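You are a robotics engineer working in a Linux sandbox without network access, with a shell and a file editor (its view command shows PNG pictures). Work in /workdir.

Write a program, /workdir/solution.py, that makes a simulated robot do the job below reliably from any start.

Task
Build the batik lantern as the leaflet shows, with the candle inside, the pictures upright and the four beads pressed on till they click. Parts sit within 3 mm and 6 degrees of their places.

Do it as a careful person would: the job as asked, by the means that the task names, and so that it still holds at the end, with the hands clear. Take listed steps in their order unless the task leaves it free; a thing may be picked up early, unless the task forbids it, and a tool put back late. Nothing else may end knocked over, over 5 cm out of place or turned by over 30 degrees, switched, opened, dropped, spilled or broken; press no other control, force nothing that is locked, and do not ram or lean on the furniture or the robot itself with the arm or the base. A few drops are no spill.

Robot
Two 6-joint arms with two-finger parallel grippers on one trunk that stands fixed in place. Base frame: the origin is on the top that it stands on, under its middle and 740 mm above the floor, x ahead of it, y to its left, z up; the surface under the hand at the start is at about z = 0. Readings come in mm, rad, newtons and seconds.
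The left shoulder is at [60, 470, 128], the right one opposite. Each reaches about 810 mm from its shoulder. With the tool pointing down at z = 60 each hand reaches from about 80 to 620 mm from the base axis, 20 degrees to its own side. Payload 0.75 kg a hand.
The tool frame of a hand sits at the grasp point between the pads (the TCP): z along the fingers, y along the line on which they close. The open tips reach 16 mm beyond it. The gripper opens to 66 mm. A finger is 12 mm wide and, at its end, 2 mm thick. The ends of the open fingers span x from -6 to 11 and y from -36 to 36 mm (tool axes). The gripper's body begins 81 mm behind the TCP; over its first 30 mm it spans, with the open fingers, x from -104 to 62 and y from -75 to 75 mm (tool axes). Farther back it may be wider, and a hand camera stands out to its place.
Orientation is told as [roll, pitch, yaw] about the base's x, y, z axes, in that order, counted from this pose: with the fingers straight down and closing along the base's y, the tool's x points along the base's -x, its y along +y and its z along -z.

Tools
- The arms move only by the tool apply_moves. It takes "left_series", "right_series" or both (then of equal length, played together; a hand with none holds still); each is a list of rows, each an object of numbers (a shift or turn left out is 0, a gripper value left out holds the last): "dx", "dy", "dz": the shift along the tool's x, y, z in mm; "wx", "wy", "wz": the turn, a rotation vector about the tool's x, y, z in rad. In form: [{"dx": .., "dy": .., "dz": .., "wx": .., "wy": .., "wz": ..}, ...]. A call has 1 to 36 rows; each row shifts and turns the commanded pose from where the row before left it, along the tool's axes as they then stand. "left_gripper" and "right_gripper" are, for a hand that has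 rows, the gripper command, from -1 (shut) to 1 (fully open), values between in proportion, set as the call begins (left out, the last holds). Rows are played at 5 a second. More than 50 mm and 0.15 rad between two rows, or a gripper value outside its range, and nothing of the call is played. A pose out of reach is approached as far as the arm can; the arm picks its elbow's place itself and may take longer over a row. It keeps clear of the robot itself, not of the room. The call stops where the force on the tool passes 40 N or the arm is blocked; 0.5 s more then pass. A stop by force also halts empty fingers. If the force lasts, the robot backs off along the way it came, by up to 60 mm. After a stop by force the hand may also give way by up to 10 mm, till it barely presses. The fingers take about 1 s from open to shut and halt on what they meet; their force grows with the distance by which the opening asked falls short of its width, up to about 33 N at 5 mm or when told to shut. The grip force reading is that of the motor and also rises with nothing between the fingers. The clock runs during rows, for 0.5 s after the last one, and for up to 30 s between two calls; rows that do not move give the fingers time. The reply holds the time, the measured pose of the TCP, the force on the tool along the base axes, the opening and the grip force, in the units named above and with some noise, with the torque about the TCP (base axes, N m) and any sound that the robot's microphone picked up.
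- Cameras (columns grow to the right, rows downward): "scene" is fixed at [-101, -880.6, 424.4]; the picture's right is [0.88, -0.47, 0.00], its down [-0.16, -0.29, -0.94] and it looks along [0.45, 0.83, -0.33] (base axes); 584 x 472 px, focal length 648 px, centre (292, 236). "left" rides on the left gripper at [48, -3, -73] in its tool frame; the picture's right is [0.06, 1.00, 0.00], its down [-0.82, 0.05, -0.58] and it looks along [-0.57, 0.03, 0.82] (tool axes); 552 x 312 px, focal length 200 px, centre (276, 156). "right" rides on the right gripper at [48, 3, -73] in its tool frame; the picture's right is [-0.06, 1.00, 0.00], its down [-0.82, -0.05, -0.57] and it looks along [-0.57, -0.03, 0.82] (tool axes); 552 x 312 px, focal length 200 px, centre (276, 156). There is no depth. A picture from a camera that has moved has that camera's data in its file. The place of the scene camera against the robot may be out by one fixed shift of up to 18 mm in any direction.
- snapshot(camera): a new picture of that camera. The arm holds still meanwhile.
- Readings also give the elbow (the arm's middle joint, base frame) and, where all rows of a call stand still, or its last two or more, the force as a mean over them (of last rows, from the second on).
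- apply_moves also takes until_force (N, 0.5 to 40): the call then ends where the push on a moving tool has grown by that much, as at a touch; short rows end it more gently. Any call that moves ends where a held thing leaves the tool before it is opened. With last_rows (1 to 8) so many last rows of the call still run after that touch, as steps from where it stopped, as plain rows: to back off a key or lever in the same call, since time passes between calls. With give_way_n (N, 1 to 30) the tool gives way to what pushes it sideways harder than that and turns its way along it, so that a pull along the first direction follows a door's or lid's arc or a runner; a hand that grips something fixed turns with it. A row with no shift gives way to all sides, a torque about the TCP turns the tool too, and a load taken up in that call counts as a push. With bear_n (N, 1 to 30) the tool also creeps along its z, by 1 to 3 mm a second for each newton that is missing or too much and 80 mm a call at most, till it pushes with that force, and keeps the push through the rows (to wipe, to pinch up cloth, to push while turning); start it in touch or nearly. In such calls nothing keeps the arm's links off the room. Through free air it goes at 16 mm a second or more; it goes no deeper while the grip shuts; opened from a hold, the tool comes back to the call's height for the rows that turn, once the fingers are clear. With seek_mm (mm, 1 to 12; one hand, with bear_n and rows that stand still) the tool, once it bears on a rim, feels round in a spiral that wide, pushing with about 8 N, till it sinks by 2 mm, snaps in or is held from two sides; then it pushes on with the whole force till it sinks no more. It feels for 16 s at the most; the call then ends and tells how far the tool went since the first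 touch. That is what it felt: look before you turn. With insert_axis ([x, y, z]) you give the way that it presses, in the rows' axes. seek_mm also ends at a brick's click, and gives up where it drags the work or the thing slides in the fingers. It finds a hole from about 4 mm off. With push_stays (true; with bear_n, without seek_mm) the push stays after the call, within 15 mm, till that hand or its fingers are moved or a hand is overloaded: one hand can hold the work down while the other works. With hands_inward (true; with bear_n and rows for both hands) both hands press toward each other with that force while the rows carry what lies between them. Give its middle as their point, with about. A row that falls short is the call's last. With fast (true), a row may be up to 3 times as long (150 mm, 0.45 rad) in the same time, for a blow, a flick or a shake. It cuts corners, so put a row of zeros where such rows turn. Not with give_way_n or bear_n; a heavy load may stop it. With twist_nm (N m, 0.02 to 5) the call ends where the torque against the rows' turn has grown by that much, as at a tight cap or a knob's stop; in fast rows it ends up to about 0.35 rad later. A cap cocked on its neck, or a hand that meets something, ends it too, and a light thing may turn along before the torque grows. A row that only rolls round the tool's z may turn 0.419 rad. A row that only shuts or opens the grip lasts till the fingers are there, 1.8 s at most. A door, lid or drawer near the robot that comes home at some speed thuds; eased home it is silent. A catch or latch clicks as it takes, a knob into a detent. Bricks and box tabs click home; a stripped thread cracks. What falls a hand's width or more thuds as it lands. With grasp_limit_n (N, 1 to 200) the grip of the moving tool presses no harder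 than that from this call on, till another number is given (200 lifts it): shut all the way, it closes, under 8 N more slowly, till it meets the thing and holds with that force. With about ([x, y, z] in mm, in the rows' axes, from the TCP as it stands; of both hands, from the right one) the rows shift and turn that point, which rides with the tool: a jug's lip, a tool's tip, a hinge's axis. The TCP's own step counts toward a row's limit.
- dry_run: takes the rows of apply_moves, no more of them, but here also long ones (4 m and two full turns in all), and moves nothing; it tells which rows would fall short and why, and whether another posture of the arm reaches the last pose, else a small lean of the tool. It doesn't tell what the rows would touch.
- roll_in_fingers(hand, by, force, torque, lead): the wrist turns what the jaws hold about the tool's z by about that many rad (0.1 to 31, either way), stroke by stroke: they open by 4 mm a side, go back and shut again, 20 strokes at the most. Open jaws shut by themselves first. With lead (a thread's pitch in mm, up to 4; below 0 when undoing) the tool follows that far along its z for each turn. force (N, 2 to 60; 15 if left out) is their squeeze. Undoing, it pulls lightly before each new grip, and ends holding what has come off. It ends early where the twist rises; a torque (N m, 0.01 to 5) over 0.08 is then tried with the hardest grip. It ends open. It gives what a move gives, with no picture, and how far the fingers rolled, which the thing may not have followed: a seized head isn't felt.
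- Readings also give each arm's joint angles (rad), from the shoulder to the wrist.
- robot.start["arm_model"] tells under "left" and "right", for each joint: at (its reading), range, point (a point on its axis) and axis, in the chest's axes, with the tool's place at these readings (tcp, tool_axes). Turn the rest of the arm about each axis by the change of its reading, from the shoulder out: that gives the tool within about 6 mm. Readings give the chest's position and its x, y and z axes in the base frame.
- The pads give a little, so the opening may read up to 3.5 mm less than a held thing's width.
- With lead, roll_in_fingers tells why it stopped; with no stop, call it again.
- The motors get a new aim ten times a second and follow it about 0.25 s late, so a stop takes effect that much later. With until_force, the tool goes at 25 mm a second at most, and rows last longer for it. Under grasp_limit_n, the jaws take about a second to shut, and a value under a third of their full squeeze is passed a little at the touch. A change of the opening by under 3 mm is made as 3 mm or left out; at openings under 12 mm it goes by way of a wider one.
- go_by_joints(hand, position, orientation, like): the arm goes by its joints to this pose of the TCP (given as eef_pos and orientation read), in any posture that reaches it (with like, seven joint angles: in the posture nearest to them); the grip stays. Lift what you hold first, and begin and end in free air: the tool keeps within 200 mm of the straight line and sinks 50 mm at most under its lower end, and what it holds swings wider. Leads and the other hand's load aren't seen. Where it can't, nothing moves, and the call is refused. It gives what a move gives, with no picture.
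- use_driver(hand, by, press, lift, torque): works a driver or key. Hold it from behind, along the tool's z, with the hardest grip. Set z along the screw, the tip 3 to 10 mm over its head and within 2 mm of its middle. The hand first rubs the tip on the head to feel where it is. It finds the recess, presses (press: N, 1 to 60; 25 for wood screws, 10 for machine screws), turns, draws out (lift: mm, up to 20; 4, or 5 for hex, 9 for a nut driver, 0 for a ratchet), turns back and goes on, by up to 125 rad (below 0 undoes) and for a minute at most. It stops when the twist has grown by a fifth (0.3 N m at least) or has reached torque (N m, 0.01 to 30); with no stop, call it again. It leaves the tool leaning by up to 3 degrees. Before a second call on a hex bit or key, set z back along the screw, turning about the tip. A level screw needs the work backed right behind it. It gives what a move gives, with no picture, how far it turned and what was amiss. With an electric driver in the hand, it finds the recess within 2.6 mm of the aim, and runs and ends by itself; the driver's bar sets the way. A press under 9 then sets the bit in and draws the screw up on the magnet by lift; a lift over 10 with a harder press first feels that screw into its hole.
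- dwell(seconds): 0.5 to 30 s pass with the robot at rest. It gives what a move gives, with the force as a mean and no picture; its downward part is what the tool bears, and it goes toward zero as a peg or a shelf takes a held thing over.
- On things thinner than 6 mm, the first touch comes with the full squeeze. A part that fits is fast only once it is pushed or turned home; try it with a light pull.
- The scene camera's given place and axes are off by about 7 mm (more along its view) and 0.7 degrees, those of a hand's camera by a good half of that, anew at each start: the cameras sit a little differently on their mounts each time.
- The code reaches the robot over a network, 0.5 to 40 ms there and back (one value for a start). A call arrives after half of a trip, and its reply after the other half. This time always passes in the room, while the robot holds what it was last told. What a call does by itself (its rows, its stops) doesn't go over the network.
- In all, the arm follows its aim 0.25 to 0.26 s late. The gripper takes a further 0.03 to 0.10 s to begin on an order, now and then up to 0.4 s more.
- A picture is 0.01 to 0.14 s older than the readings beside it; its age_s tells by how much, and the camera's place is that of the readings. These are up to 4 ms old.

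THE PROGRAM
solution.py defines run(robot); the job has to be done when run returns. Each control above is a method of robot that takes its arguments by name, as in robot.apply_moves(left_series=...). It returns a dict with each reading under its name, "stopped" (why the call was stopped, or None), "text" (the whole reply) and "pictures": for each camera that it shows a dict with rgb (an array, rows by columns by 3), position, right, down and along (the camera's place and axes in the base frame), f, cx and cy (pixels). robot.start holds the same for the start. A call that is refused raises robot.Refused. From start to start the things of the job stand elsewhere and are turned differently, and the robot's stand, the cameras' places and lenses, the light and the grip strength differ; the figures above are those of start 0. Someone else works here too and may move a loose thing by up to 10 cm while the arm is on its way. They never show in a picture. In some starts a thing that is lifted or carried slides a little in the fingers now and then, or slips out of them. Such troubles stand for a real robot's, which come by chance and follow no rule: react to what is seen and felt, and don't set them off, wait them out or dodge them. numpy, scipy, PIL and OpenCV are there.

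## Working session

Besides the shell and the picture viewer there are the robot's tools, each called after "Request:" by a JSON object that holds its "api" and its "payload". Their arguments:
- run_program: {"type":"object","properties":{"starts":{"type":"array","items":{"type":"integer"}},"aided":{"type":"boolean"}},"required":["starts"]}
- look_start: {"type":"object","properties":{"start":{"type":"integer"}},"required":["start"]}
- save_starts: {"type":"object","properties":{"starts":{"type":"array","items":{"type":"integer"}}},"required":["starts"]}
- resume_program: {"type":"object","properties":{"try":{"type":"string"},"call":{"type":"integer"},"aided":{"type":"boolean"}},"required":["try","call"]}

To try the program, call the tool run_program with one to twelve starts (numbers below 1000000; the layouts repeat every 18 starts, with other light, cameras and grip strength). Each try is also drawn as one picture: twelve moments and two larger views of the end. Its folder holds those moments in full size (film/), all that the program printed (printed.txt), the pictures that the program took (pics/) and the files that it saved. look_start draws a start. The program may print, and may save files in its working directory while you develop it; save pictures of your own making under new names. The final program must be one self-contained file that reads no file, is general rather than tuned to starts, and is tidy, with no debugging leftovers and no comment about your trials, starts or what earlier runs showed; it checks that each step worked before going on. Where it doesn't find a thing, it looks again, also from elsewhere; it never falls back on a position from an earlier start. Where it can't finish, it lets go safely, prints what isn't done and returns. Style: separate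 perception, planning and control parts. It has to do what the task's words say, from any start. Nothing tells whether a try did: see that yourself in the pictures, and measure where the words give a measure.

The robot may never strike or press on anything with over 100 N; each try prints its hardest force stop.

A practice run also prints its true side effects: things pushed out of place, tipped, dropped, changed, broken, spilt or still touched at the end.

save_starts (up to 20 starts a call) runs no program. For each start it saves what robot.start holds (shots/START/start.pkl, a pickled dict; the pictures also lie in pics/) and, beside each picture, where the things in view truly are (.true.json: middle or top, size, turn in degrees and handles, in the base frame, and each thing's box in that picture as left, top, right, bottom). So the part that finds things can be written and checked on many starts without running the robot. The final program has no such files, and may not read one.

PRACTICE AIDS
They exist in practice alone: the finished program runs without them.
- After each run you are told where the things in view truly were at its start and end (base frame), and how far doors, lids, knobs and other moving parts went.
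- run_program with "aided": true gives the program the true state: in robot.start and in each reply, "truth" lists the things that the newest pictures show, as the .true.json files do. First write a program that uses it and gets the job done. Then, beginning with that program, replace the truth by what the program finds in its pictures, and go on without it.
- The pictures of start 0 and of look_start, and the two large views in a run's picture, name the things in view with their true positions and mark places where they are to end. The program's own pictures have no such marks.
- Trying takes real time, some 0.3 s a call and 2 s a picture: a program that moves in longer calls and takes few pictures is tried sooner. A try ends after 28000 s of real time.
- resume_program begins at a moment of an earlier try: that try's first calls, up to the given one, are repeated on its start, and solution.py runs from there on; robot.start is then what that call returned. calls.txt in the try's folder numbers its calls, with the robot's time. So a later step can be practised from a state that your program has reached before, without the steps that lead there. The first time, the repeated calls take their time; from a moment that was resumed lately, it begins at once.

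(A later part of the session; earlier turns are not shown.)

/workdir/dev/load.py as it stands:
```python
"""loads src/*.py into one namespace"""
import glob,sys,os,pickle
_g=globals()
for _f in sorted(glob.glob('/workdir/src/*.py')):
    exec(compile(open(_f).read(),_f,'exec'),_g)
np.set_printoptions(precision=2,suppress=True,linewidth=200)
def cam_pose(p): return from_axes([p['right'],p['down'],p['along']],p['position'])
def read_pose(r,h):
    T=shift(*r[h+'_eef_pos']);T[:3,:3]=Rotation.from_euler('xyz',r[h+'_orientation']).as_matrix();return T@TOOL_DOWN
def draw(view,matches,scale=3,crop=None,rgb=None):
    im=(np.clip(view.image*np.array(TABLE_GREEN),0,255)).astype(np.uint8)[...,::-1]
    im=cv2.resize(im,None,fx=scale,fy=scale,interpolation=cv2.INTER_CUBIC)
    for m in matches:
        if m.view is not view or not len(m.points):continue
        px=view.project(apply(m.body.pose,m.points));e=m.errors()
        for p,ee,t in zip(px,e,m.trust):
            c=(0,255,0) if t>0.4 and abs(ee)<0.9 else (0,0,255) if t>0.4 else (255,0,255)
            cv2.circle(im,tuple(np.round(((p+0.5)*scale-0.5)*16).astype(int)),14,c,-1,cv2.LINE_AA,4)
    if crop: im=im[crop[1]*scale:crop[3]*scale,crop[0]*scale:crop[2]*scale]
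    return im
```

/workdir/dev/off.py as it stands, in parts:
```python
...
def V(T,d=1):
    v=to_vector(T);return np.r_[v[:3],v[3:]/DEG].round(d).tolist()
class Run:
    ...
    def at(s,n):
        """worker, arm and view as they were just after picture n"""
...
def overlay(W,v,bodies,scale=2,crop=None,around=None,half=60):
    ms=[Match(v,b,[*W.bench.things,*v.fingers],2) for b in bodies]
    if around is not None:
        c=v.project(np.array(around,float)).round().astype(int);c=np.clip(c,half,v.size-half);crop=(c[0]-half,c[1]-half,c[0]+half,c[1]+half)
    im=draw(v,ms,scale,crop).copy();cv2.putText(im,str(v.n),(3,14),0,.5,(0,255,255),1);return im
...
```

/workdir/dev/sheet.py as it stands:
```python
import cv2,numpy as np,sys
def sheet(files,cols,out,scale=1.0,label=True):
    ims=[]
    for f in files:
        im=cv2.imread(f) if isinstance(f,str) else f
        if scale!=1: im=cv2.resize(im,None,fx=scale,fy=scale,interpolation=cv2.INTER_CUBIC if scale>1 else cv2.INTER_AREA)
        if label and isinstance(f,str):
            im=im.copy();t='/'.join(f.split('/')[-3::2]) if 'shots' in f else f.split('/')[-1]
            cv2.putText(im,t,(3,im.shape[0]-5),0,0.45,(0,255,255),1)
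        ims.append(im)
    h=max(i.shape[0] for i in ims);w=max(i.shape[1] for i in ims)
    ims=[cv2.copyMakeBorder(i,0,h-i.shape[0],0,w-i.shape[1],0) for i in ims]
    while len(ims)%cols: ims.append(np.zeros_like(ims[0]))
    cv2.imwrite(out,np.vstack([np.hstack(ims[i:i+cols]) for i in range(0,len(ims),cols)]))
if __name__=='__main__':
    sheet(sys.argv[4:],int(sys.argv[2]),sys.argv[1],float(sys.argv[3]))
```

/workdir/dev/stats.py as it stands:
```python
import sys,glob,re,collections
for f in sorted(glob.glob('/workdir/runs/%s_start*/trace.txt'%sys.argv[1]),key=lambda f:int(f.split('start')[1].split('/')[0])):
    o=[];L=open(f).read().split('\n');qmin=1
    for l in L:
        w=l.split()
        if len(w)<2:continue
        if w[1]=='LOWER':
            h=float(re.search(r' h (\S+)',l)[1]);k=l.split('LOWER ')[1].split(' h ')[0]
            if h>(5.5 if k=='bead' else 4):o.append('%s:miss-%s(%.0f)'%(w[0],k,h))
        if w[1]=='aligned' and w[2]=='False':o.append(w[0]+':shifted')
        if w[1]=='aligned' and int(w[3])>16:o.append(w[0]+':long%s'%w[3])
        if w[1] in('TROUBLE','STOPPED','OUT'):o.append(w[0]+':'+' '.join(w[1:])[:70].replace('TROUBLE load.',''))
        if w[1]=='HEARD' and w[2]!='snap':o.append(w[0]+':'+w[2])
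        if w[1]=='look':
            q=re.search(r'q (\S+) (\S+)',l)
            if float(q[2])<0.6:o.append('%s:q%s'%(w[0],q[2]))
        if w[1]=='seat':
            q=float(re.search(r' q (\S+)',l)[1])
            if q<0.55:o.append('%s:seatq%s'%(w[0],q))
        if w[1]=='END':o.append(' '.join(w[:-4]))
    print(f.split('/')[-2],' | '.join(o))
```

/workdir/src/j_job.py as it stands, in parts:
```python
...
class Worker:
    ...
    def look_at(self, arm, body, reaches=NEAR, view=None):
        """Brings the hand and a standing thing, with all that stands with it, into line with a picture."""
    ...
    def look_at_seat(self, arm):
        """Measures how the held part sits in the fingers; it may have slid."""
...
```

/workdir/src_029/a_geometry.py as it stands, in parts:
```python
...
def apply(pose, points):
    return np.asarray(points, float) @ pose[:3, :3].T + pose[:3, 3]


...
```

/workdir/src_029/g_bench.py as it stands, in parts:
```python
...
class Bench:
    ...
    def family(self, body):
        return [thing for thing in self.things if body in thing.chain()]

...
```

Request:
{"api": "run_program", "payload": {"starts": [14,17,10,11,0,3,32,35], "aided": true}}

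```text
start 14: the program ran to its end; ended at 1133 s after 724 calls; force stops 0; side effects: none; picture: runs/034_start14/film.png
truly, at the start (base frame, mm): lantern base middle [460.0, -78.0, 9.0], turned 3.0 degrees; battery candle middle [488.0, 53.0, 25.0], turned -83.0 degrees; grooved post middle [318.0, 232.0, 72.0], turned -97.0 degrees; grooved post middle [311.0, 177.0, 72.0], turned -7.0 degrees; grooved post middle [304.0, 123.0, 72.0], turned -97.0 degrees; grooved post middle [297.0, 68.0, 72.0], turned 173.0 degrees; flower pane middle [420.0, -285.0, 58.0], turned -114.0 degrees; flower pane middle [429.0, -399.0, 58.0], turned -114.0 degrees; fish pane middle [380.0, -377.0, 58.0], turned -114.0 degrees; fish pane middle [470.0, -307.0, 58.0], turned -114.0 degrees; lantern roof middle [240.0, -297.0, 22.0], turned -109.0 degrees; corner bead middle [394.0, 234.0, 9.0], turned -115.0 degrees; corner bead middle [376.0, 102.0, 9.0], turned 29.0 degrees; corner bead middle [83.0, 105.0, 9.0], turned 47.0 degrees; post rack middle [307.0, 150.0, 8.0], turned -97.0 degrees; pane rack middle [425.0, -342.0, 12.0], turned -114.0 degrees
truly, at the end (base frame, mm): lantern base middle [183.0, -18.0, 9.0], turned -61.0 degrees; grooved post middle [199.0, 39.0, 72.0], turned -151.0 degrees; grooved post middle [126.0, -2.0, 72.0], turned -61.0 degrees; grooved post middle [241.0, -34.0, 72.0], turned 119.0 degrees; fish pane middle [163.0, 19.0, 70.0], turned -151.0 degrees; lantern roof middle [183.0, -18.0, 145.0], turned -61.0 degrees; corner bead middle [126.0, -2.0, 138.0], turned -117.0 degrees; corner bead middle [199.0, 39.0, 138.0], turned 54.0 degrees; corner bead middle [241.0, -34.0, 138.0], turned 17.0 degrees; corner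 bead middle [167.0, -75.0, 138.0], turned -87.0 degrees; pane rack middle [418.0, -340.0, 12.0], turned -113.0 degrees; post rack middle [306.0, 152.0, 8.0], turned -96.0 degrees
Trouble: the fingers did not close on the bead.
The lantern is built.

start 17: the program ran to its end; ended at 1071 s after 784 calls; force stops 0; side effects: batik lantern pane is still touched; picture: runs/034_start17/film.png
truly, at the start (base frame, mm): lantern base middle [140.0, 95.0, 9.0], turned -81.0 degrees; battery candle middle [218.0, 425.0, 25.0], turned -149.0 degrees; grooved post middle [342.0, 475.0, 72.0], turned -78.0 degrees; grooved post middle [354.0, 421.0, 72.0], turned 12.0 degrees; grooved post middle [366.0, 368.0, 72.0], turned -78.0 degrees; grooved post middle [378.0, 314.0, 72.0], turned -168.0 degrees; flower pane middle [344.0, -121.0, 58.0], turned -87.0 degrees; flower pane middle [402.0, -219.0, 58.0], turned -87.0 degrees; fish pane middle [348.0, -221.0, 58.0], turned -87.0 degrees; fish pane middle [398.0, -119.0, 58.0], turned -87.0 degrees; lantern roof middle [210.0, -104.0, 22.0], turned 155.0 degrees; corner bead middle [196.0, 307.0, 9.0], turned -26.0 degrees; corner bead middle [353.0, 41.0, 9.0], turned -154.0 degrees; corner bead middle [304.0, 158.0, 9.0], turned -132.0 degrees; corner bead middle [303.0, 4.0, 9.0], turned -160.0 degrees; pane rack middle [373.0, -170.0, 12.0], turned -87.0 degrees
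truly, at the end (base frame, mm): lantern base middle [196.0, -53.0, 9.0], turned -77.0 degrees; grooved post middle [141.0, -18.0, 73.0], turned -78.0 degrees; grooved post middle [228.0, 0.0, 73.0], turned -167.0 degrees; grooved post middle [246.0, -85.0, 72.0], turned 103.0 degrees; grooved post middle [39.0, -144.0, 10.0], turned -94.0 degrees; flower pane middle [187.0, -9.0, 71.0], turned -168.0 degrees; flower pane middle [80.0, -78.0, 2.0], turned -179.0 degrees; fish pane middle [260.0, -442.0, 242.0], turned -91.0 degrees; lantern roof middle [224.0, -201.0, 22.0], turned -25.0 degrees; corner bead middle [196.0, 307.0, 9.0], turned -26.0 degrees; corner bead middle [353.0, 41.0, 9.0], turned -154.0 degrees; corner bead middle [304.0, 158.0, 9.0], turned -132.0 degrees; corner bead middle [303.0, 4.0, 9.0], turned -160.0 degrees; post rack middle [362.0, 394.0, 8.0], turned -78.0 degrees; pane rack middle [375.0, -170.0, 12.0], turned -87.0 degrees
Trouble: the base is not where it was.
Stopped: the fish pane did not go into its place.
Not done: 1 x fish pane not in place; 1 x roof not in place; 4 x bead not in place

start 10: the program ran to its end; ended at 908 s after 576 calls; force stops 0; side effects: none; picture: runs/034_start10/film.png
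truly, at the start (base frame, mm): lantern base middle [333.0, 6.0, 9.0], turned -7.0 degrees; battery candle middle [24.0, 253.0, 25.0], turned -164.0 degrees; grooved post middle [261.0, 296.0, 72.0], turned -87.0 degrees; grooved post middle [264.0, 241.0, 72.0], turned 3.0 degrees; grooved post middle [266.0, 186.0, 72.0], turned -87.0 degrees; grooved post middle [269.0, 131.0, 72.0], turned -177.0 degrees; flower pane middle [372.0, -318.0, 58.0], turned -95.0 degrees; flower pane middle [417.0, -423.0, 58.0], turned -95.0 degrees; fish pane middle [363.0, -418.0, 58.0], turned -95.0 degrees; fish pane middle [426.0, -323.0, 58.0], turned -95.0 degrees; lantern roof middle [213.0, -283.0, 22.0], turned -98.0 degrees; corner bead middle [93.0, 157.0, 9.0], turned -170.0 degrees; corner bead middle [362.0, 285.0, 9.0], turned -166.0 degrees; corner bead middle [218.0, -174.0, 9.0], turned -80.0 degrees; corner bead middle [196.0, 301.0, 9.0], turned 137.0 degrees; post rack middle [265.0, 214.0, 8.0], turned -87.0 degrees
truly, at the end (base frame, mm): lantern base middle [184.0, -25.0, 9.0], turned 30.0 degrees; grooved post middle [126.0, -9.0, 72.0], turned -60.0 degrees; grooved post middle [168.0, -82.0, 72.0], turned 30.0 degrees; grooved post middle [199.0, 33.0, 72.0], turned -150.0 degrees; grooved post middle [241.0, -40.0, 72.0], turned 120.0 degrees; flower pane middle [147.0, -46.0, 70.0], turned -60.0 degrees; fish pane middle [163.0, 12.0, 70.0], turned -150.0 degrees; lantern roof middle [183.0, -25.0, 145.0], turned -59.0 degrees; corner bead middle [126.0, -9.0, 138.0], turned -150.0 degrees; corner bead middle [241.0, -40.0, 138.0], turned -173.0 degrees; corner bead middle [168.0, -82.0, 138.0], turned 68.0 degrees; corner bead middle [199.0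, 33.0, 138.0], turned 59.0 degrees; pane rack middle [395.0, -371.0, 12.0], turned -96.0 degrees; post rack middle [263.0, 216.0, 8.0], turned -87.0 degrees
The lantern is built.

start 11: the program ran to its end; ended at 1188 s after 714 calls; force stops 0; side effects: none; picture: runs/034_start11/film.png
truly, at the start (base frame, mm): lantern base middle [169.0, -55.0, 9.0], turned 169.0 degrees; battery candle middle [31.0, 97.0, 25.0], turned 57.0 degrees; grooved post middle [164.0, 279.0, 72.0], turned -75.0 degrees; grooved post middle [178.0, 226.0, 72.0], turned 15.0 degrees; grooved post middle [192.0, 173.0, 72.0], turned -75.0 degrees; grooved post middle [206.0, 120.0, 72.0], turned -165.0 degrees; flower pane middle [201.0, -222.0, 58.0], turned -80.0 degrees; flower pane middle [272.0, -311.0, 58.0], turned -80.0 degrees; fish pane middle [219.0, -320.0, 58.0], turned -80.0 degrees; fish pane middle [254.0, -212.0, 58.0], turned -80.0 degrees; lantern roof middle [344.0, -22.0, 22.0], turned -126.0 degrees; corner bead middle [207.0, 60.0, 9.0], turned 79.0 degrees; corner bead middle [67.0, 330.0, 9.0], turned 33.0 degrees; corner bead middle [297.0, 149.0, 9.0], turned -10.0 degrees; corner bead middle [312.0, 406.0, 9.0], turned 123.0 degrees; pane rack middle [237.0, -266.0, 12.0], turned -80.0 degrees
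truly, at the end (base frame, mm): lantern base middle [175.0, -32.0, 9.0], turned 119.0 degrees; grooved post middle [191.0, 25.0, 72.0], turned -151.0 degrees; grooved post middle [159.0, -90.0, 72.0], turned 29.0 degrees; grooved post middle [118.0, -16.0, 72.0], turned -61.0 degrees; grooved post middle [232.0, -49.0, 72.0], turned 119.0 degrees; fish pane middle [138.0, -52.0, 70.0], turned -61.0 degrees; lantern roof middle [175.0, -32.0, 145.0], turned -151.0 degrees; corner bead middle [191.0, 25.0, 138.0], turned 123.0 degrees; corner bead middle [118.0, -16.0, 138.0], turned -120.0 degrees; corner bead middle [232.0, -49.0, 138.0], turned 29.0 degrees; corner bead middle [159.0, -90.0, 138.0], turned 28.0 degrees; pane rack middle [236.0, -266.0, 12.0], turned -80.0 degrees; post rack middle [185.0, 199.0, 8.0], turned -75.0 degrees
Trouble: there is no free way for the arm.
Trouble: there is no free way for the arm.
The lantern is built.

start 0: the program ran to its end; ended at 1115 s after 670 calls; force stops 0; side effects: none; picture: runs/034_start0/film.png
truly, at the start (base frame, mm): lantern base middle [411.0, 47.0, 9.0], turned -91.0 degrees; battery candle middle [200.0, 1.0, 25.0], turned -45.0 degrees; grooved post middle [337.0, 321.0, 72.0], turned -89.0 degrees; grooved post middle [338.0, 266.0, 72.0], turned 1.0 degrees; grooved post middle [339.0, 211.0, 72.0], turned -89.0 degrees; grooved post middle [340.0, 156.0, 72.0], turned -179.0 degrees; flower pane middle [340.0, -341.0, 58.0], turned -99.0 degrees; flower pane middle [376.0, -448.0, 58.0], turned -99.0 degrees; fish pane middle [323.0, -440.0, 58.0], turned -99.0 degrees; fish pane middle [393.0, -350.0, 58.0], turned -99.0 degrees; lantern roof middle [308.0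, -164.0, 22.0], turned -61.0 degrees; corner bead middle [128.0, 146.0, 9.0], turned 14.0 degrees; corner bead middle [406.0, 209.0, 9.0], turned 6.0 degrees; corner bead middle [231.0, 170.0, 9.0], turned 73.0 degrees; corner bead middle [63.0, 328.0, 9.0], turned 114.0 degrees; post rack middle [338.0, 238.0, 8.0], turned -89.0 degrees
truly, at the end (base frame, mm): lantern base middle [187.0, -20.0, 9.0], turned 31.0 degrees; grooved post middle [202.0, 38.0, 72.0], turned -148.0 degrees; grooved post middle [174.0, -77.0, 72.0], turned 31.0 degrees; grooved post middle [130.0, -6.0, 72.0], turned -59.0 degrees; grooved post middle [245.0, -34.0, 72.0], turned 121.0 degrees; flower pane middle [152.0, -42.0, 70.0], turned -58.0 degrees; fish pane middle [210.0, -56.0, 70.0], turned -149.0 degrees; fish pane middle [166.0, 16.0, 70.0], turned -149.0 degrees; lantern roof middle [188.0, -20.0, 145.0], turned -59.0 degrees; corner bead middle [201.0, 38.0, 138.0], turned 26.0 degrees; corner bead middle [130.0, -6.0, 138.0], turned -42.0 degrees; corner bead middle [174.0, -77.0, 138.0], turned 8.0 degrees; corner bead middle [245.0, -34.0, 138.0], turned 69.0 degrees; pane rack middle [356.0, -394.0, 12.0], turned -100.0 degrees; post rack middle [340.0, 238.0, 8.0], turned -89.0 degrees
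Trouble: the bead is not where it was.
The lantern is built.

start 3: the program ran to its end; ended at 1154 s after 723 calls; force stops 0; side effects: none; picture: runs/034_start3/film.png
truly, at the start (base frame, mm): lantern base middle [87.0, -171.0, 9.0], turned -150.0 degrees; battery candle middle [134.0, 277.0, 25.0], turned -150.0 degrees; grooved post middle [401.0, 231.0, 72.0], turned -91.0 degrees; grooved post middle [400.0, 176.0, 72.0], turned -1.0 degrees; grooved post middle [399.0, 121.0, 72.0], turned -91.0 degrees; grooved post middle [398.0, 66.0, 72.0], turned 179.0 degrees; flower pane middle [459.0, -239.0, 58.0], turned -107.0 degrees; flower pane middle [480.0, -351.0, 58.0], turned -107.0 degrees; fish pane middle [429.0, -335.0, 58.0], turned -107.0 degrees; fish pane middle [510.0, -256.0, 58.0], turned -107.0 degrees; lantern roof middle [459.0, -78.0, 22.0], turned 179.0 degrees; corner bead middle [250.0, 73.0, 9.0], turned 98.0 degrees; corner bead middle [278.0, 156.0, 9.0], turned 50.0 degrees; corner bead middle [377.0, 388.0, 9.0], turned -159.0 degrees; corner bead middle [195.0, 401.0, 9.0], turned 75.0 degrees
truly, at the end (base frame, mm): lantern base middle [174.0, -50.0, 9.0], turned -132.0 degrees; grooved post middle [114.0, -53.0, 72.0], turned -42.0 degrees; grooved post middle [177.0, -110.0, 72.0], turned 48.0 degrees; grooved post middle [171.0, 9.0, 72.0], turned -132.0 degrees; flower pane middle [146.0, -82.0, 70.0], turned -42.0 degrees; lantern roof middle [174.0, -50.0, 145.0], turned 138.0 degrees; corner bead middle [114.0, -53.0, 138.0], turned -109.0 degrees; corner bead middle [233.0, -48.0, 138.0], turned 97.0 degrees; corner bead middle [171.0, 9.0, 138.0], turned 151.0 degrees; corner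 bead middle [177.0, -110.0, 138.0], turned 150.0 degrees; pane rack middle [469.0, -295.0, 12.0], turned -107.0 degrees; post rack middle [399.0, 149.0, 8.0], turned -91.0 degrees
Trouble: the base is not where it was.
Trouble: the bead did not click.
The lantern is built.

start 32: the program ran to its end; ended at 1241 s after 733 calls; force stops 0; side effects: none; picture: runs/034_start32/film.png
truly, at the start (base frame, mm): lantern base middle [460.0, -78.0, 9.0], turned 3.0 degrees; battery candle middle [488.0, 53.0, 25.0], turned -83.0 degrees; grooved post middle [318.0, 232.0, 72.0], turned -97.0 degrees; grooved post middle [311.0, 177.0, 72.0], turned -7.0 degrees; grooved post middle [304.0, 123.0, 72.0], turned -97.0 degrees; grooved post middle [297.0, 68.0, 72.0], turned 173.0 degrees; flower pane middle [420.0, -285.0, 58.0], turned -114.0 degrees; flower pane middle [429.0, -399.0, 58.0], turned -114.0 degrees; fish pane middle [380.0, -377.0, 58.0], turned -114.0 degrees; fish pane middle [470.0, -307.0, 58.0], turned -114.0 degrees; lantern roof middle [240.0, -297.0, 22.0], turned -109.0 degrees; corner bead middle [394.0, 234.0, 9.0], turned -115.0 degrees; corner bead middle [376.0, 102.0, 9.0], turned 29.0 degrees; corner bead middle [83.0, 105.0, 9.0], turned 47.0 degrees; post rack middle [307.0, 150.0, 8.0], turned -97.0 degrees; pane rack middle [425.0, -342.0, 12.0], turned -114.0 degrees
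truly, at the end (base frame, mm): lantern base middle [183.0, -17.0, 9.0], turned -59.0 degrees; grooved post middle [198.0, 40.0, 72.0], turned -149.0 degrees; grooved post middle [168.0, -75.0, 72.0], turned 31.0 degrees; grooved post middle [126.0, -3.0, 72.0], turned -59.0 degrees; grooved post middle [240.0, -32.0, 72.0], turned 121.0 degrees; flower pane middle [147.0, -39.0, 70.0], turned -59.0 degrees; fish pane middle [204.0, -54.0, 70.0], turned -150.0 degrees; fish pane middle [162.0, 19.0, 70.0], turned -150.0 degrees; lantern roof middle [183.0, -17.0, 145.0], turned -59.0 degrees; corner bead middle [198.0, 40.0, 138.0], turned -161.0 degrees; corner bead middle [168.0, -75.0, 138.0], turned -90.0 degrees; corner bead middle [240.0, -32.0, 138.0], turned 18.0 degrees; pane rack middle [423.0, -343.0, 12.0], turned -114.0 degrees; post rack middle [307.0, 151.0, 8.0], turned -97.0 degrees
Trouble: the base slipped out of the fingers.
Trouble: the candle is not where it was.
The lantern is built.

start 35: the program ran to its end; ended at 962 s after 608 calls; force stops 0; side effects: none; picture: runs/034_start35/film.png
truly, at the start (base frame, mm): lantern base middle [140.0, 95.0, 9.0], turned -81.0 degrees; battery candle middle [218.0, 425.0, 25.0], turned -149.0 degrees; grooved post middle [342.0, 475.0, 72.0], turned -78.0 degrees; grooved post middle [354.0, 421.0, 72.0], turned 12.0 degrees; grooved post middle [366.0, 368.0, 72.0], turned -78.0 degrees; grooved post middle [378.0, 314.0, 72.0], turned -168.0 degrees; flower pane middle [344.0, -121.0, 58.0], turned -87.0 degrees; flower pane middle [402.0, -219.0, 58.0], turned -87.0 degrees; fish pane middle [348.0, -221.0, 58.0], turned -87.0 degrees; fish pane middle [398.0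, -119.0, 58.0], turned -87.0 degrees; lantern roof middle [210.0, -104.0, 22.0], turned 155.0 degrees; corner bead middle [196.0, 307.0, 9.0], turned -26.0 degrees; corner bead middle [353.0, 41.0, 9.0], turned -154.0 degrees; corner bead middle [304.0, 158.0, 9.0], turned -132.0 degrees; corner bead middle [303.0, 4.0, 9.0], turned -160.0 degrees; pane rack middle [373.0, -170.0, 12.0], turned -87.0 degrees
truly, at the end (base frame, mm): lantern base middle [179.0, -34.0, 9.0], turned -76.0 degrees; grooved post middle [128.0, -3.0, 72.0], turned -76.0 degrees; grooved post middle [209.0, 18.0, 72.0], turned -166.0 degrees; grooved post middle [230.0, -64.0, 72.0], turned 104.0 degrees; flower pane middle [169.0, 7.0, 70.0], turned -165.0 degrees; lantern roof middle [179.0, -33.0, 145.0], turned 14.0 degrees; corner bead middle [128.0, -3.0, 138.0], turned -25.0 degrees; corner bead middle [229.0, -64.0, 138.0], turned -154.0 degrees; corner bead middle [209.0, 18.0, 138.0], turned -174.0 degrees; corner bead middle [148.0, -84.0, 138.0], turned -99.0 degrees; post rack middle [361.0, 394.0, 8.0], turned -78.0 degrees; pane rack middle [373.0, -170.0, 12.0], turned -88.0 degrees
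The lantern is built.
```

```bash
cd /workdir; python dev/stats.py 034
```

```text
034_start0 420:q0.59 | 454:seatq0.5 | 570:Lost: the bead is not where it was | 670 END []
034_start3 51:Lost: the base is not where it was | 170:miss-post(12) | 251:shifted | 251:long19 | 326:shifted | 486:q0.57 | 518:seatq0.48 | 572:seatq0.48 | 655:Trouble: the bead did not click | 684:seatq0.41 | 690:miss-bead(8) | 692:seatq0.49 | 723 END []
034_start10 132:long17 | 421:seatq0.51 | 546:seatq0.46 | 576 END []
034_start11 73:Trouble: there is no free way for the arm | 74:Trouble: there is no free way for the arm | 431:shifted | 431:long18 | 546:seatq0.52 | 675:seatq0.5 | 714 END []
034_start14 131:long17 | 381:shifted | 381:long19 | 463:q0.59 | 490:seatq0.5 | 529:Lost: the fingers did not close on the bead | 699:seatq0.43 | 724 END []
034_start17 128:long17 | 130:miss-candle(12) | 402:miss-fish pane(103) | 417:miss-fish pane(104) | 437:miss-fish pane(104) | 447:shifted | 462:miss-fish pane(104) | 476:miss-fish pane(19) | 478:Lost: the base is not where it was | 479:thud, | 536:miss-fish pane(18) | 551:miss-fish pane(19) | 560:miss-fish pane(18) | 569:miss-fish pane(20) | 576:miss-fish pane(19) | 583:miss-fish pane(19) | 592:miss-fish pane(19) | 601:miss-fish pane(20) | 620:miss-fish pane(20) | 627:miss-fish pane(20) | 636:miss-fish pane(20) | 643:miss-fish pane(20) | 652:miss-fish pane(20) | 668:miss-fish pane(20) | 675:miss-fish pane(19) | 682:miss-fish pane(20) | 690:miss-fish pane(20) | 698:miss-fish pane(20) | 719:shifted | 719:long17 | 730:miss-fish pane(20) | 743:miss-fish pane(20) | 753:miss-fish pane(20) | 770:miss-fish pane(20) | 782:miss-fish pane(20) | 784 END ['1 x fish pane not in place', '1 x roof not in place', '4 x bead not in place']
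034_start32 59:seatq0.54 | 78:STOPPED stopped in row 12 (right hand): the held thing left the tool;  | 78:Lost: the base slipped out of the fingers | 136:seatq0.52 | 168:Lost: the candle is not where it was | 497:long18 | 628:seatq0.51 | 733 END []
034_start35 269:long18 | 319:shifted | 319:long21 | 434:miss-roof(16) | 446:miss-roof(10) | 513:seatq0.54 | 557:seatq0.47 | 608 END []
```

```bash
cd /workdir; awk '$1>=290 && $1<=482' runs/034_start17/trace.txt | cut -c1-520
```

```text
291     seat [3.5, 0.1, 12.4, -0.3, 0.4, 0.2] q 0.85 n 149 err[-2, 0, 1] tilt0
291     look base q 0.93 0.93 n 331 moved [0.1, -0.3, -0.1, -0.0, -0.0, 0.0] err[-1, 0, 0] tilt0
291    aligned True 5 [-0.6, 0.3, -0.9, 0.0, 0.3, -0.2]
302    LOWER flower pane h 0.6 free 2.8 [(-0.5, -0.1, 99.1, 2.5), (0.6, 0.7, 87.2, 2.5), (-0.0, -0.2, 74.2, 1.7), (-0.5, -1.0, 56.0, 3.0), (-0.6, -0.6, 43.5, 2.4), (0.1, 0.6, 32.6, 2.4), (0.2, 1.1, 29.3, 2.3), (-0.3, 1.1, 14.6, 2.2), (-0.3, 0.7, 3.5, 2.5), (0.0, 0.7, 0.9, 4.1), (0.9, 2.1, 0.6, 10.2)]
306     look flower pane q 0.75 0.91 n 690 moved [0.7, 0.1, 0.3, -0.0, 0.1, 0.3] err[-1, 0, 0] tilt0
306 TAKE flower pane right cost 0.5 tilt 12 [346.0, -120.0] -> [160.0, 5.0]
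309     look flower pane q 0.72 0.90 n 402 moved [0.2, -0.2, -0.1, -0.3, 0.1, 0.4] err[0, 1, 0] tilt0
311     look flower pane q 0.91 0.95 n 449 moved [0.1, 0.5, -0.3, 0.1, 0.0, -0.0] err[0, 1, 0] tilt0
315   taken [3.8, 0.0, 12.1, 0.0, -0.1, 0.0] 2.8
318     seat [3.3, 0.1, 11.1, -0.1, -0.0, 0.2] q 0.83 n 158 err[-4, 0, 1] tilt1
318     look base q 0.82 0.82 n 311 moved [-0.2, 0.2, 0.7, 0.1, -0.3, -0.1] err[-3, 0, 0] tilt0
322     seat [3.3, 0.1, 11.0, -0.2, 0.2, 0.2] q 0.82 n 158 err[-4, -1, 0] tilt1
322     look base q 0.86 0.86 n 399 moved [0.4, 0.3, -0.7, 0.2, 0.1, 0.1] err[-2, 0, 0] tilt0
322    aligned True 2 [-0.1, -0.0, 1.0, -0.1, 0.2, -0.0]
334    LOWER flower pane h 0.8 free 3.8 [(0.5, 0.8, 105.1, 3.3), (0.4, 1.1, 102.4, 3.3), (-0.1, -0.0, 95.6, 3.3), (-0.5, -0.2, 81.3, 2.5), (0.2, -0.3, 67.3, 2.3), (-0.5, -2.0, 50.9, 3.2), (0.3, -0.4, 39.8, 2.7), (0.4, 1.4, 25.0, 2.6), (-1.0, 1.5, 12.2, 2.9), (-1.2, 0.1, 0.9, 4.2), (-0.3, 0.5, 0.8, 4.5), (0.2, 2.4, 0.8, 14.7)]
338     look flower pane q 0.64 0.86 n 852 moved [-0.5, 0.2, 0.3, 0.0, 0.2, 0.0] err[-3, 0, 0] tilt0
338 TAKE fish pane right cost 0.4 tilt 6 [399.0, -116.0] -> [211.0, -24.0]
342     look fish pane q 0.82 0.91 n 230 moved [-0.7, -1.1, -1.1, -0.0, -0.1, -0.2] err[1, 2, 0] tilt0
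344     look fish pane q 0.89 0.94 n 251 moved [0.0, 0.3, 0.2, 0.0, 0.0, 0.2] err[0, 2, 0] tilt0
348   taken [3.6, 0.0, 11.7, 0.0, -0.1, 0.0] 2.8
350     seat [3.5, 0.0, 11.4, 0.0, -0.1, 0.0] q 0.85 n 161 err[-1, 0, 1] tilt0
350     look base q 0.77 0.77 n 295 moved [2.0, 0.2, -0.6, 0.0, 0.1, -0.2] err[0, 0, 0] tilt0
359     seat [3.6, 0.1, 11.0, -0.2, 0.5, 0.1] q 0.84 n 159 err[-1, -1, 1] tilt0
359     look base q 0.78 0.78 n 362 moved [-0.5, 0.0, -0.4, -0.0, -0.0, 0.1] err[0, 0, 0] tilt0
361     seat [3.6, 0.1, 11.0, -0.1, 0.5, 0.1] q 0.83 n 161 err[-2, 0, 2] tilt0
361     look base q 0.78 0.78 n 378 moved [-0.1, 0.0, -0.1, -0.0, -0.0, -0.1] err[-1, 0, 0] tilt0
363     seat [3.7, 0.1, 11.0, -0.2, 0.5, 0.1] q 0.80 n 162 err[-1, -1, 2] tilt0
363     look base q 0.79 0.79 n 365 moved [-0.0, 0.0, 0.4, 0.0, 0.1, -0.0] err[0, 0, 0] tilt0
365     seat [3.5, 0.0, 11.3, 0.0, -0.1, 0.1] q 0.82 n 161 err[-1, 0, 1] tilt1
365     look base q 0.79 0.79 n 368 moved [0.1, -0.3, -0.2, -0.1, -0.1, 0.0] err[0, 0, 0] tilt0
368     seat [3.5, 0.0, 11.4, 0.1, -0.0, 0.1] q 0.84 n 161 err[-1, 0, 1] tilt0
368     look base q 0.78 0.78 n 369 moved [0.0, 0.2, -0.2, 0.1, -0.0, -0.1] err[0, 0, 0] tilt0
368    aligned True 13 [0.6, -0.2, 0.2, -0.2, 0.0, -0.1]
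378    LOWER fish pane h 1.3 free 3.5 [(0.0, 0.2, 101.6, 3.2), (-0.4, 0.4, 95.1, 3.3), (-1.7, 1.0, 81.7, 2.5), (0.8, -0.8, 69.0, 2.6), (0.8, -0.3, 53.9, 2.6), (0.3, 1.0, 39.5, 2.6), (0.9, -0.4, 25.7, 2.5), (0.6, -0.5, 12.2, 2.5), (-0.2, 0.3, 1.3, 5.7), (0.2, -1.1, 1.3, 11.4)]
382     look fish pane q 0.81 0.82 n 645 moved [0.2, 0.5, 0.9, -0.4, -0.0, -0.1] err[-2, 1, 0] tilt0
382 TAKE fish pane right cost 0.4 tilt 6 [352.0, -219.0] -> [131.0, -47.0]
385     look fish pane q 0.87 0.94 n 247 moved [-0.3, -1.2, -0.5, -0.3, -0.1, -0.3] err[3, 1, 0] tilt0
387     look fish pane q 0.81 0.89 n 264 moved [-0.1, -0.1, 0.0, 0.0, 0.1, -0.0] err[3, 1, 0] tilt0
391   taken [3.8, 0.0, 12.5, 0.0, -0.2, 0.0] 2.8
393     seat [3.9, 0.1, 10.8, -0.2, 0.4, 0.1] q 0.77 n 163 err[-1, -2, 1] tilt1
393     look base q 0.74 0.74 n 396 moved [1.3, 0.2, 0.2, 0.0, -0.4, 0.0] err[-2, -1, 0] tilt0
397     seat [4.1, 0.2, 10.5, -0.3, 0.7, 0.1] q 0.79 n 161 err[-3, -2, 1] tilt0
397     look base q 0.72 0.72 n 464 moved [-0.7, 0.4, -0.2, 0.0, 0.1, -0.0] err[-2, 0, 0] tilt0
399     seat [4.1, 0.2, 10.4, -0.4, 0.8, 0.1] q 0.79 n 162 err[-2, -2, 1] tilt1
399     look base q 0.71 0.71 n 459 moved [0.3, 0.0, 0.1, 0.0, -0.1, 0.1] err[-2, 0, 0] tilt0
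399    aligned True 4 [-0.5, 0.2, 1.2, 0.1, 0.1, -0.1]
402    LOWER fish pane h 103.1 free 2.8 [(-0.7, -0.8, 105.7, 3.3), (0.0, -1.1, 105.5, 5.3), (-0.0, -1.9, 103.1, 9.9)]
404     seat [4.3, 0.2, 9.7, -0.2, -2.4, 0.1] q 0.73 n 158 err[-2, -3, 2] tilt5
404     look base q 0.72 0.72 n 406 moved [0.2, -0.3, -0.2, 0.0, 0.1, -0.0] err[-1, -1, 0] tilt0
410     seat [4.3, 0.3, 9.5, -0.7, -2.1, 0.2] q 0.73 n 159 err[-3, -3, 2] tilt2
410     look base q 0.72 0.72 n 508 moved [-0.4, 0.6, 0.5, -0.1, 0.0, -0.1] err[-2, 0, 0] tilt0
413     seat [4.1, 0.2, 10.2, -0.7, -3.1, 0.2] q 0.73 n 137 err[-2, -2, 1] tilt2
413     look base q 0.74 0.74 n 516 moved [0.1, -0.5, 0.0, -0.2, -0.1, -0.1] err[-2, 0, 0] tilt0
415     seat [4.1, 0.2, 10.1, -0.7, -2.9, 0.2] q 0.78 n 157 err[-2, -2, 1] tilt1
415     look base q 0.75 0.75 n 522 moved [0.2, 0.0, 0.0, 0.0, -0.1, 0.1] err[-2, 0, 0] tilt0
415    aligned True 8 [-0.3, -0.1, 0.6, 0.3, 0.3, -0.2]
417    LOWER fish pane h 104.5 free 3.0 [(0.0, -0.3, 105.3, 4.5), (0.7, -1.0, 104.5, 10.1)]
419     seat [4.4, 0.3, 9.4, -0.6, -2.9, 0.2] q 0.73 n 139 err[-2, -3, 2] tilt2
419     look base q 0.75 0.75 n 464 moved [-0.0, -0.1, -0.5, 0.2, 0.2, -0.1] err[-2, 0, 0] tilt0
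427     seat [4.7, 0.3, 8.6, -0.5, -2.1, 0.2] q 0.72 n 158 err[-2, -4, 2] tilt2
427     look base q 0.74 0.74 n 522 moved [-0.2, 0.3, 0.3, -0.1, -0.0, 0.0] err[-2, 0, 0] tilt0
429     seat [4.4, 0.3, 9.1, -1.0, -2.3, 0.2] q 0.75 n 160 err[-2, -3, 2] tilt2
429     look base q 0.72 0.72 n 505 moved [0.0, -0.1, 0.5, -0.2, -0.0, -0.0] err[-2, 1, 0] tilt0
431     seat [4.2, 0.3, 9.5, -0.9, -2.7, 0.3] q 0.75 n 159 err[-3, -3, 1] tilt2
431     look base q 0.74 0.74 n 519 moved [0.0, 0.1, -0.2, 0.0, 0.0, 0.2] err[-2, 1, 0] tilt0
433     seat [4.4, 0.3, 9.5, -0.8, -3.2, 0.2] q 0.78 n 139 err[-3, -3, 2] tilt2
433     look base q 0.75 0.75 n 517 moved [-0.0, -0.1, -0.0, -0.0, -0.0, -0.2] err[-2, 1, 0] tilt0
435     seat [5.2, 0.3, 8.9, -0.6, -3.5, 0.1] q 0.78 n 142 err[-3, -3, 2] tilt1
435     look base q 0.74 0.74 n 521 moved [-0.0, 0.1, -0.2, 0.0, 0.0, 0.1] err[-2, 1, 0] tilt0
435    aligned True 13 [0.3, -0.0, 1.2, -0.0, -0.1, -0.6]
437    LOWER fish pane h 104.5 free 2.7 [(0.6, -0.5, 106.6, 4.2), (2.3, -0.6, 104.5, 10.2)]
439     seat [5.0, 0.3, 8.8, -0.5, -5.9, 0.2] q 0.73 n 144 err[-2, -4, 2] tilt4
439     look base q 0.75 0.75 n 450 moved [0.2, 0.5, -0.3, 0.3, -0.0, -0.3] err[-2, 0, 0] tilt0
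444     seat [5.5, 0.3, 8.3, -0.4, -5.8, 0.1] q 0.76 n 146 err[-2, -4, 2] tilt2
444     look base q 0.74 0.74 n 549 moved [-0.2, -0.1, 0.4, -0.1, -0.1, -0.1] err[-3, 0, 0] tilt0
447     seat [5.5, 0.3, 7.5, -0.3, -4.0, 0.1] q 0.73 n 145 err[-2, -6, 3] tilt2
447     look base q 0.72 0.72 n 529 moved [-0.3, -0.0, -0.0, -0.1, -0.1, 0.1] err[-3, 0, 0] tilt0
447    aligned False 6 [-2.3, -0.5, -0.1, -0.0, 1.7, -0.0]
449     seat [4.9, 0.2, 8.9, -0.3, -5.9, 0.1] q 0.75 n 144 err[-2, -4, 2] tilt1
449     look base q 0.77 0.77 n 509 moved [0.3, -0.2, 0.5, -0.0, -0.0, -0.1] err[-3, 0, 0] tilt0
456     seat [5.2, 0.2, 8.4, -0.2, -5.5, 0.1] q 0.75 n 145 err[-2, -3, 2] tilt2
456     look base q 0.75 0.75 n 545 moved [-0.0, 0.4, -0.1, 0.1, -0.0, 0.0] err[-3, 0, 0] tilt0
458     seat [5.6, 0.2, 8.2, -0.1, -5.8, 0.1] q 0.76 n 146 err[-2, -4, 2] tilt2
458     look base q 0.75 0.75 n 550 moved [-0.5, -0.1, -0.3, -0.0, 0.1, 0.1] err[-3, 0, 0] tilt0
460     seat [5.8, 0.2, 8.1, -0.1, -5.9, 0.1] q 0.73 n 147 err[-2, -4, 3] tilt2
460     look base q 0.75 0.75 n 544 moved [0.3, -0.1, 0.1, -0.0, -0.1, 0.0] err[-3, 0, 0] tilt0
460    aligned True 6 [0.0, 0.2, -0.9, -0.1, -0.2, 0.3]
462    LOWER fish pane h 104.2 free 2.5 [(-0.1, -0.3, 106.4, 6.3), (-0.4, -1.8, 104.2, 7.1)]
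464     seat [4.4, 0.2, 8.8, 0.1, -8.5, 0.2] q 0.77 n 146 err[-2, -4, 2] tilt6
464     look base q 0.75 0.75 n 513 moved [0.2, -0.2, -0.6, 0.1, 0.3, -0.1] err[-2, 0, 0] tilt0
468     seat [4.4, 0.2, 8.6, 0.2, -8.4, 0.2] q 0.75 n 146 err[-1, -3, 2] tilt3
468     look base q 0.75 0.75 n 553 moved [-0.1, 0.8, 0.3, -0.0, -0.0, 0.1] err[-2, 1, 0] tilt0
468    aligned True 2 [-0.2, 0.1, 0.2, -0.1, -0.1, -0.0]
476    LOWER fish pane h 19.1 free 3.2 [(-1.0, 0.2, 102.5, 2.3), (-0.2, 0.1, 97.6, 3.0), (-0.7, 0.2, 82.3, 2.6), (0.9, -0.6, 68.9, 2.7), (-0.3, -0.5, 52.9, 2.9), (-0.5, -0.6, 40.1, 3.2), (-0.7, -0.6, 25.0, 3.6), (1.7, -1.3, 19.1, 16.2)]
478     seat [4.4, -0.1, 8.9, 0.0, -7.4, 0.2] q 0.66 n 145 err[0, -2, 2] tilt1
478 TROUBLE load.Lost: the base is not where it was
479 HEARD thud, thud
```

View /workdir/runs/034_start17/film.png

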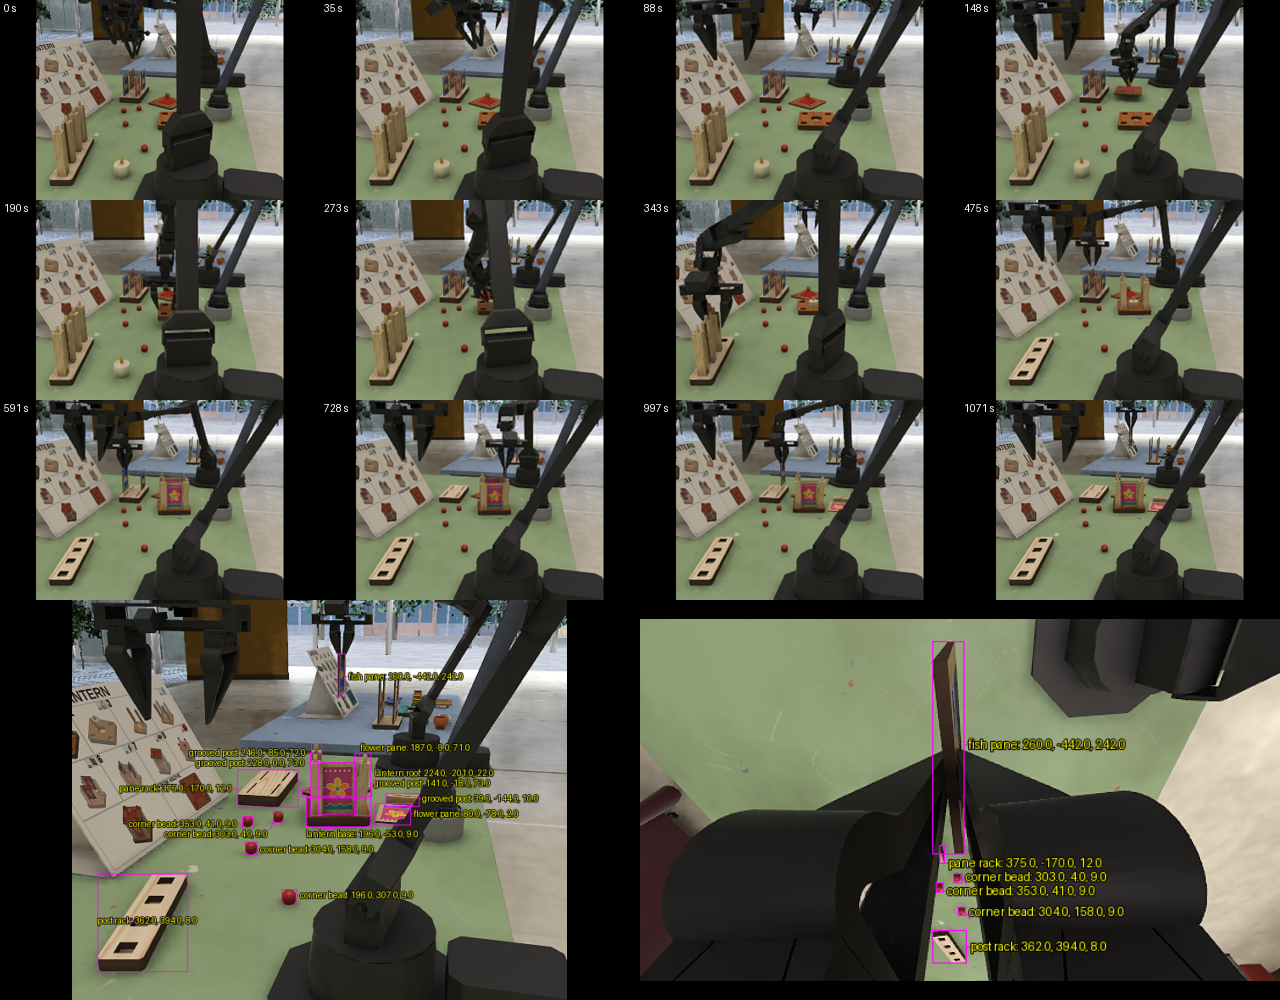

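```bash
cd /workdir/dev; export OMP_NUM_THREADS=1; cat > t32.py <<'E'
from off import *
r=Run('034_start17');ims=[]
for n in (368,399,415,468):
    W,a,v=r.at(n);W.look_at(a,W.bench.one('base'),view=W.look_at_seat(a))
    ims.append(overlay(W,v,W.bench.family(W.bench.one('base'))+[a.held],3,crop=(176,0,376,260)))
    print(n,[(t['name'][-4:],t['centre'],t['yaw'],t['tilt']) for t in v.truth if t['name'] in('grooved post','fish pane','lantern base')])
    print('   ',[(b.name[-4:],apply(b.pose,(0,0,b.shape.boxes[:,1,2].max()/2)).round(1).tolist(),V(b.local)[3:]) for b in W.bench.all('post','fish pane','base')])
sheet(ims,4,'/workdir/v/a.png',0.8)
E
python t32.py
```

```text
368 [('base', [173.0, -35.0, 9.0], -75.0, 0), ('post', [122.0, -6.0, 72.0], -75.0, 0), ('post', [203.0, 16.0, 72.0], -165.0, 0), ('post', [225.0, -65.0, 72.0], 105.0, 0), ('post', [144.0, -87.0, 72.0], 15.0, 0), ('pane', [350.0, -221.0, 58.0], -88.0, 0), ('pane', [214.0, -23.0, 177.0], -75.0, 0)]
    [('base', [172.6, -35.2, 9.0], [0.0, -0.0, 15.6]), ('post', [120.4, -6.4, 72.3], [0.3, -0.2, -89.7]), ('post', [201.6, 16.7, 72.3], [0.2, -0.2, -179.7]), ('post', [224.3, -64.6, 72.3], [0.1, -0.2, 90.1]), ('post', [143.4, -87.2, 72.3], [0.1, -0.1, 0.0]), ('pane', [212.9, -23.3, 178.2], [-0.0, -174.0, -0.0]), ('pane', [352.0, -219.5, 58.0], [-0.2, 0.1, 0.1])]
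399 [('base', [173.0, -35.0, 9.0], -75.0, 0), ('post', [122.0, -6.0, 72.0], -75.0, 0), ('post', [203.0, 16.0, 72.0], -165.0, 0), ('post', [225.0, -65.0, 72.0], 105.0, 0), ('post', [144.0, -87.0, 72.0], 15.0, 0), ('pane', [133.0, -45.0, 178.0], -75.0, 1), ('pane', [214.0, -25.0, 70.0], -76.0, 0)]
    [('base', [171.2, -35.4, 9.0], [0.0, -0.0, 15.8]), ('post', [119.2, -6.3, 72.3], [-0.0, -0.1, -89.9]), ('post', [200.3, 16.8, 72.3], [-0.2, -0.3, -179.9]), ('post', [223.2, -64.5, 72.3], [0.2, -0.0, 89.9]), ('post', [142.3, -87.1, 72.3], [-0.1, 0.1, -0.0]), ('pane', [211.9, -24.1, 70.0], [0.1, -0.0, 89.6]), ('pane', [130.8, -47.2, 179.2], [-0.0, -174.0, -0.0])]
415 [('base', [173.0, -35.0, 9.0], -75.0, 0), ('post', [121.0, -4.0, 72.0], -75.0, 2), ('post', [203.0, 17.0, 72.0], -165.0, 1), ('post', [225.0, -65.0, 72.0], 105.0, 0), ('post', [143.0, -87.0, 72.0], 15.0, 0), ('pane', [133.0, -44.0, 178.0], -75.0, 1), ('pane', [214.0, -25.0, 70.0], -75.0, 0)]
    [('base', [170.8, -34.6, 9.0], [0.0, -0.0, 15.7]), ('post', [118.5, -4.2, 72.3], [-0.8, -0.8, -90.2]), ('post', [199.7, 18.0, 72.3], [0.0, 0.9, 179.9]), ('post', [222.6, -63.9, 72.3], [0.2, -0.2, 90.0]), ('post', [141.8, -86.6, 72.2], [0.2, 0.0, -0.1]), ('pane', [211.5, -23.8, 70.0], [0.0, -0.2, 90.0]), ('pane', [130.7, -45.8, 178.6], [-0.0, -174.0, -0.0])]
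468 [('base', [173.0, -35.0, 9.0], -75.0, 0), ('post', [121.0, -3.0, 73.0], -75.0, 2), ('post', [203.0, 17.0, 72.0], -165.0, 1), ('post', [224.0, -65.0, 72.0], 105.0, 0), ('post', [143.0, -86.0, 72.0], 14.0, 0), ('pane', [131.0, -43.0, 176.0], -75.0, 3), ('pane', [214.0, -25.0, 70.0], -75.0, 0)]
    [('base', [170.5, -34.3, 9.0], [0.0, -0.0, 15.4]), ('post', [118.8, -5.1, 72.2], [0.1, -0.0, -90.0]), ('post', [199.7, 18.4, 72.3], [-0.1, -1.2, -179.9]), ('post', [222.2, -64.0, 72.3], [0.1, -0.1, 90.0]), ('post', [141.2, -86.1, 72.3], [0.1, -0.0, 0.0]), ('pane', [211.3, -23.8, 70.0], [0.1, -0.2, 90.0]), ('pane', [129.9, -45.8, 178.2], [-0.0, -174.0, -0.0])]
```

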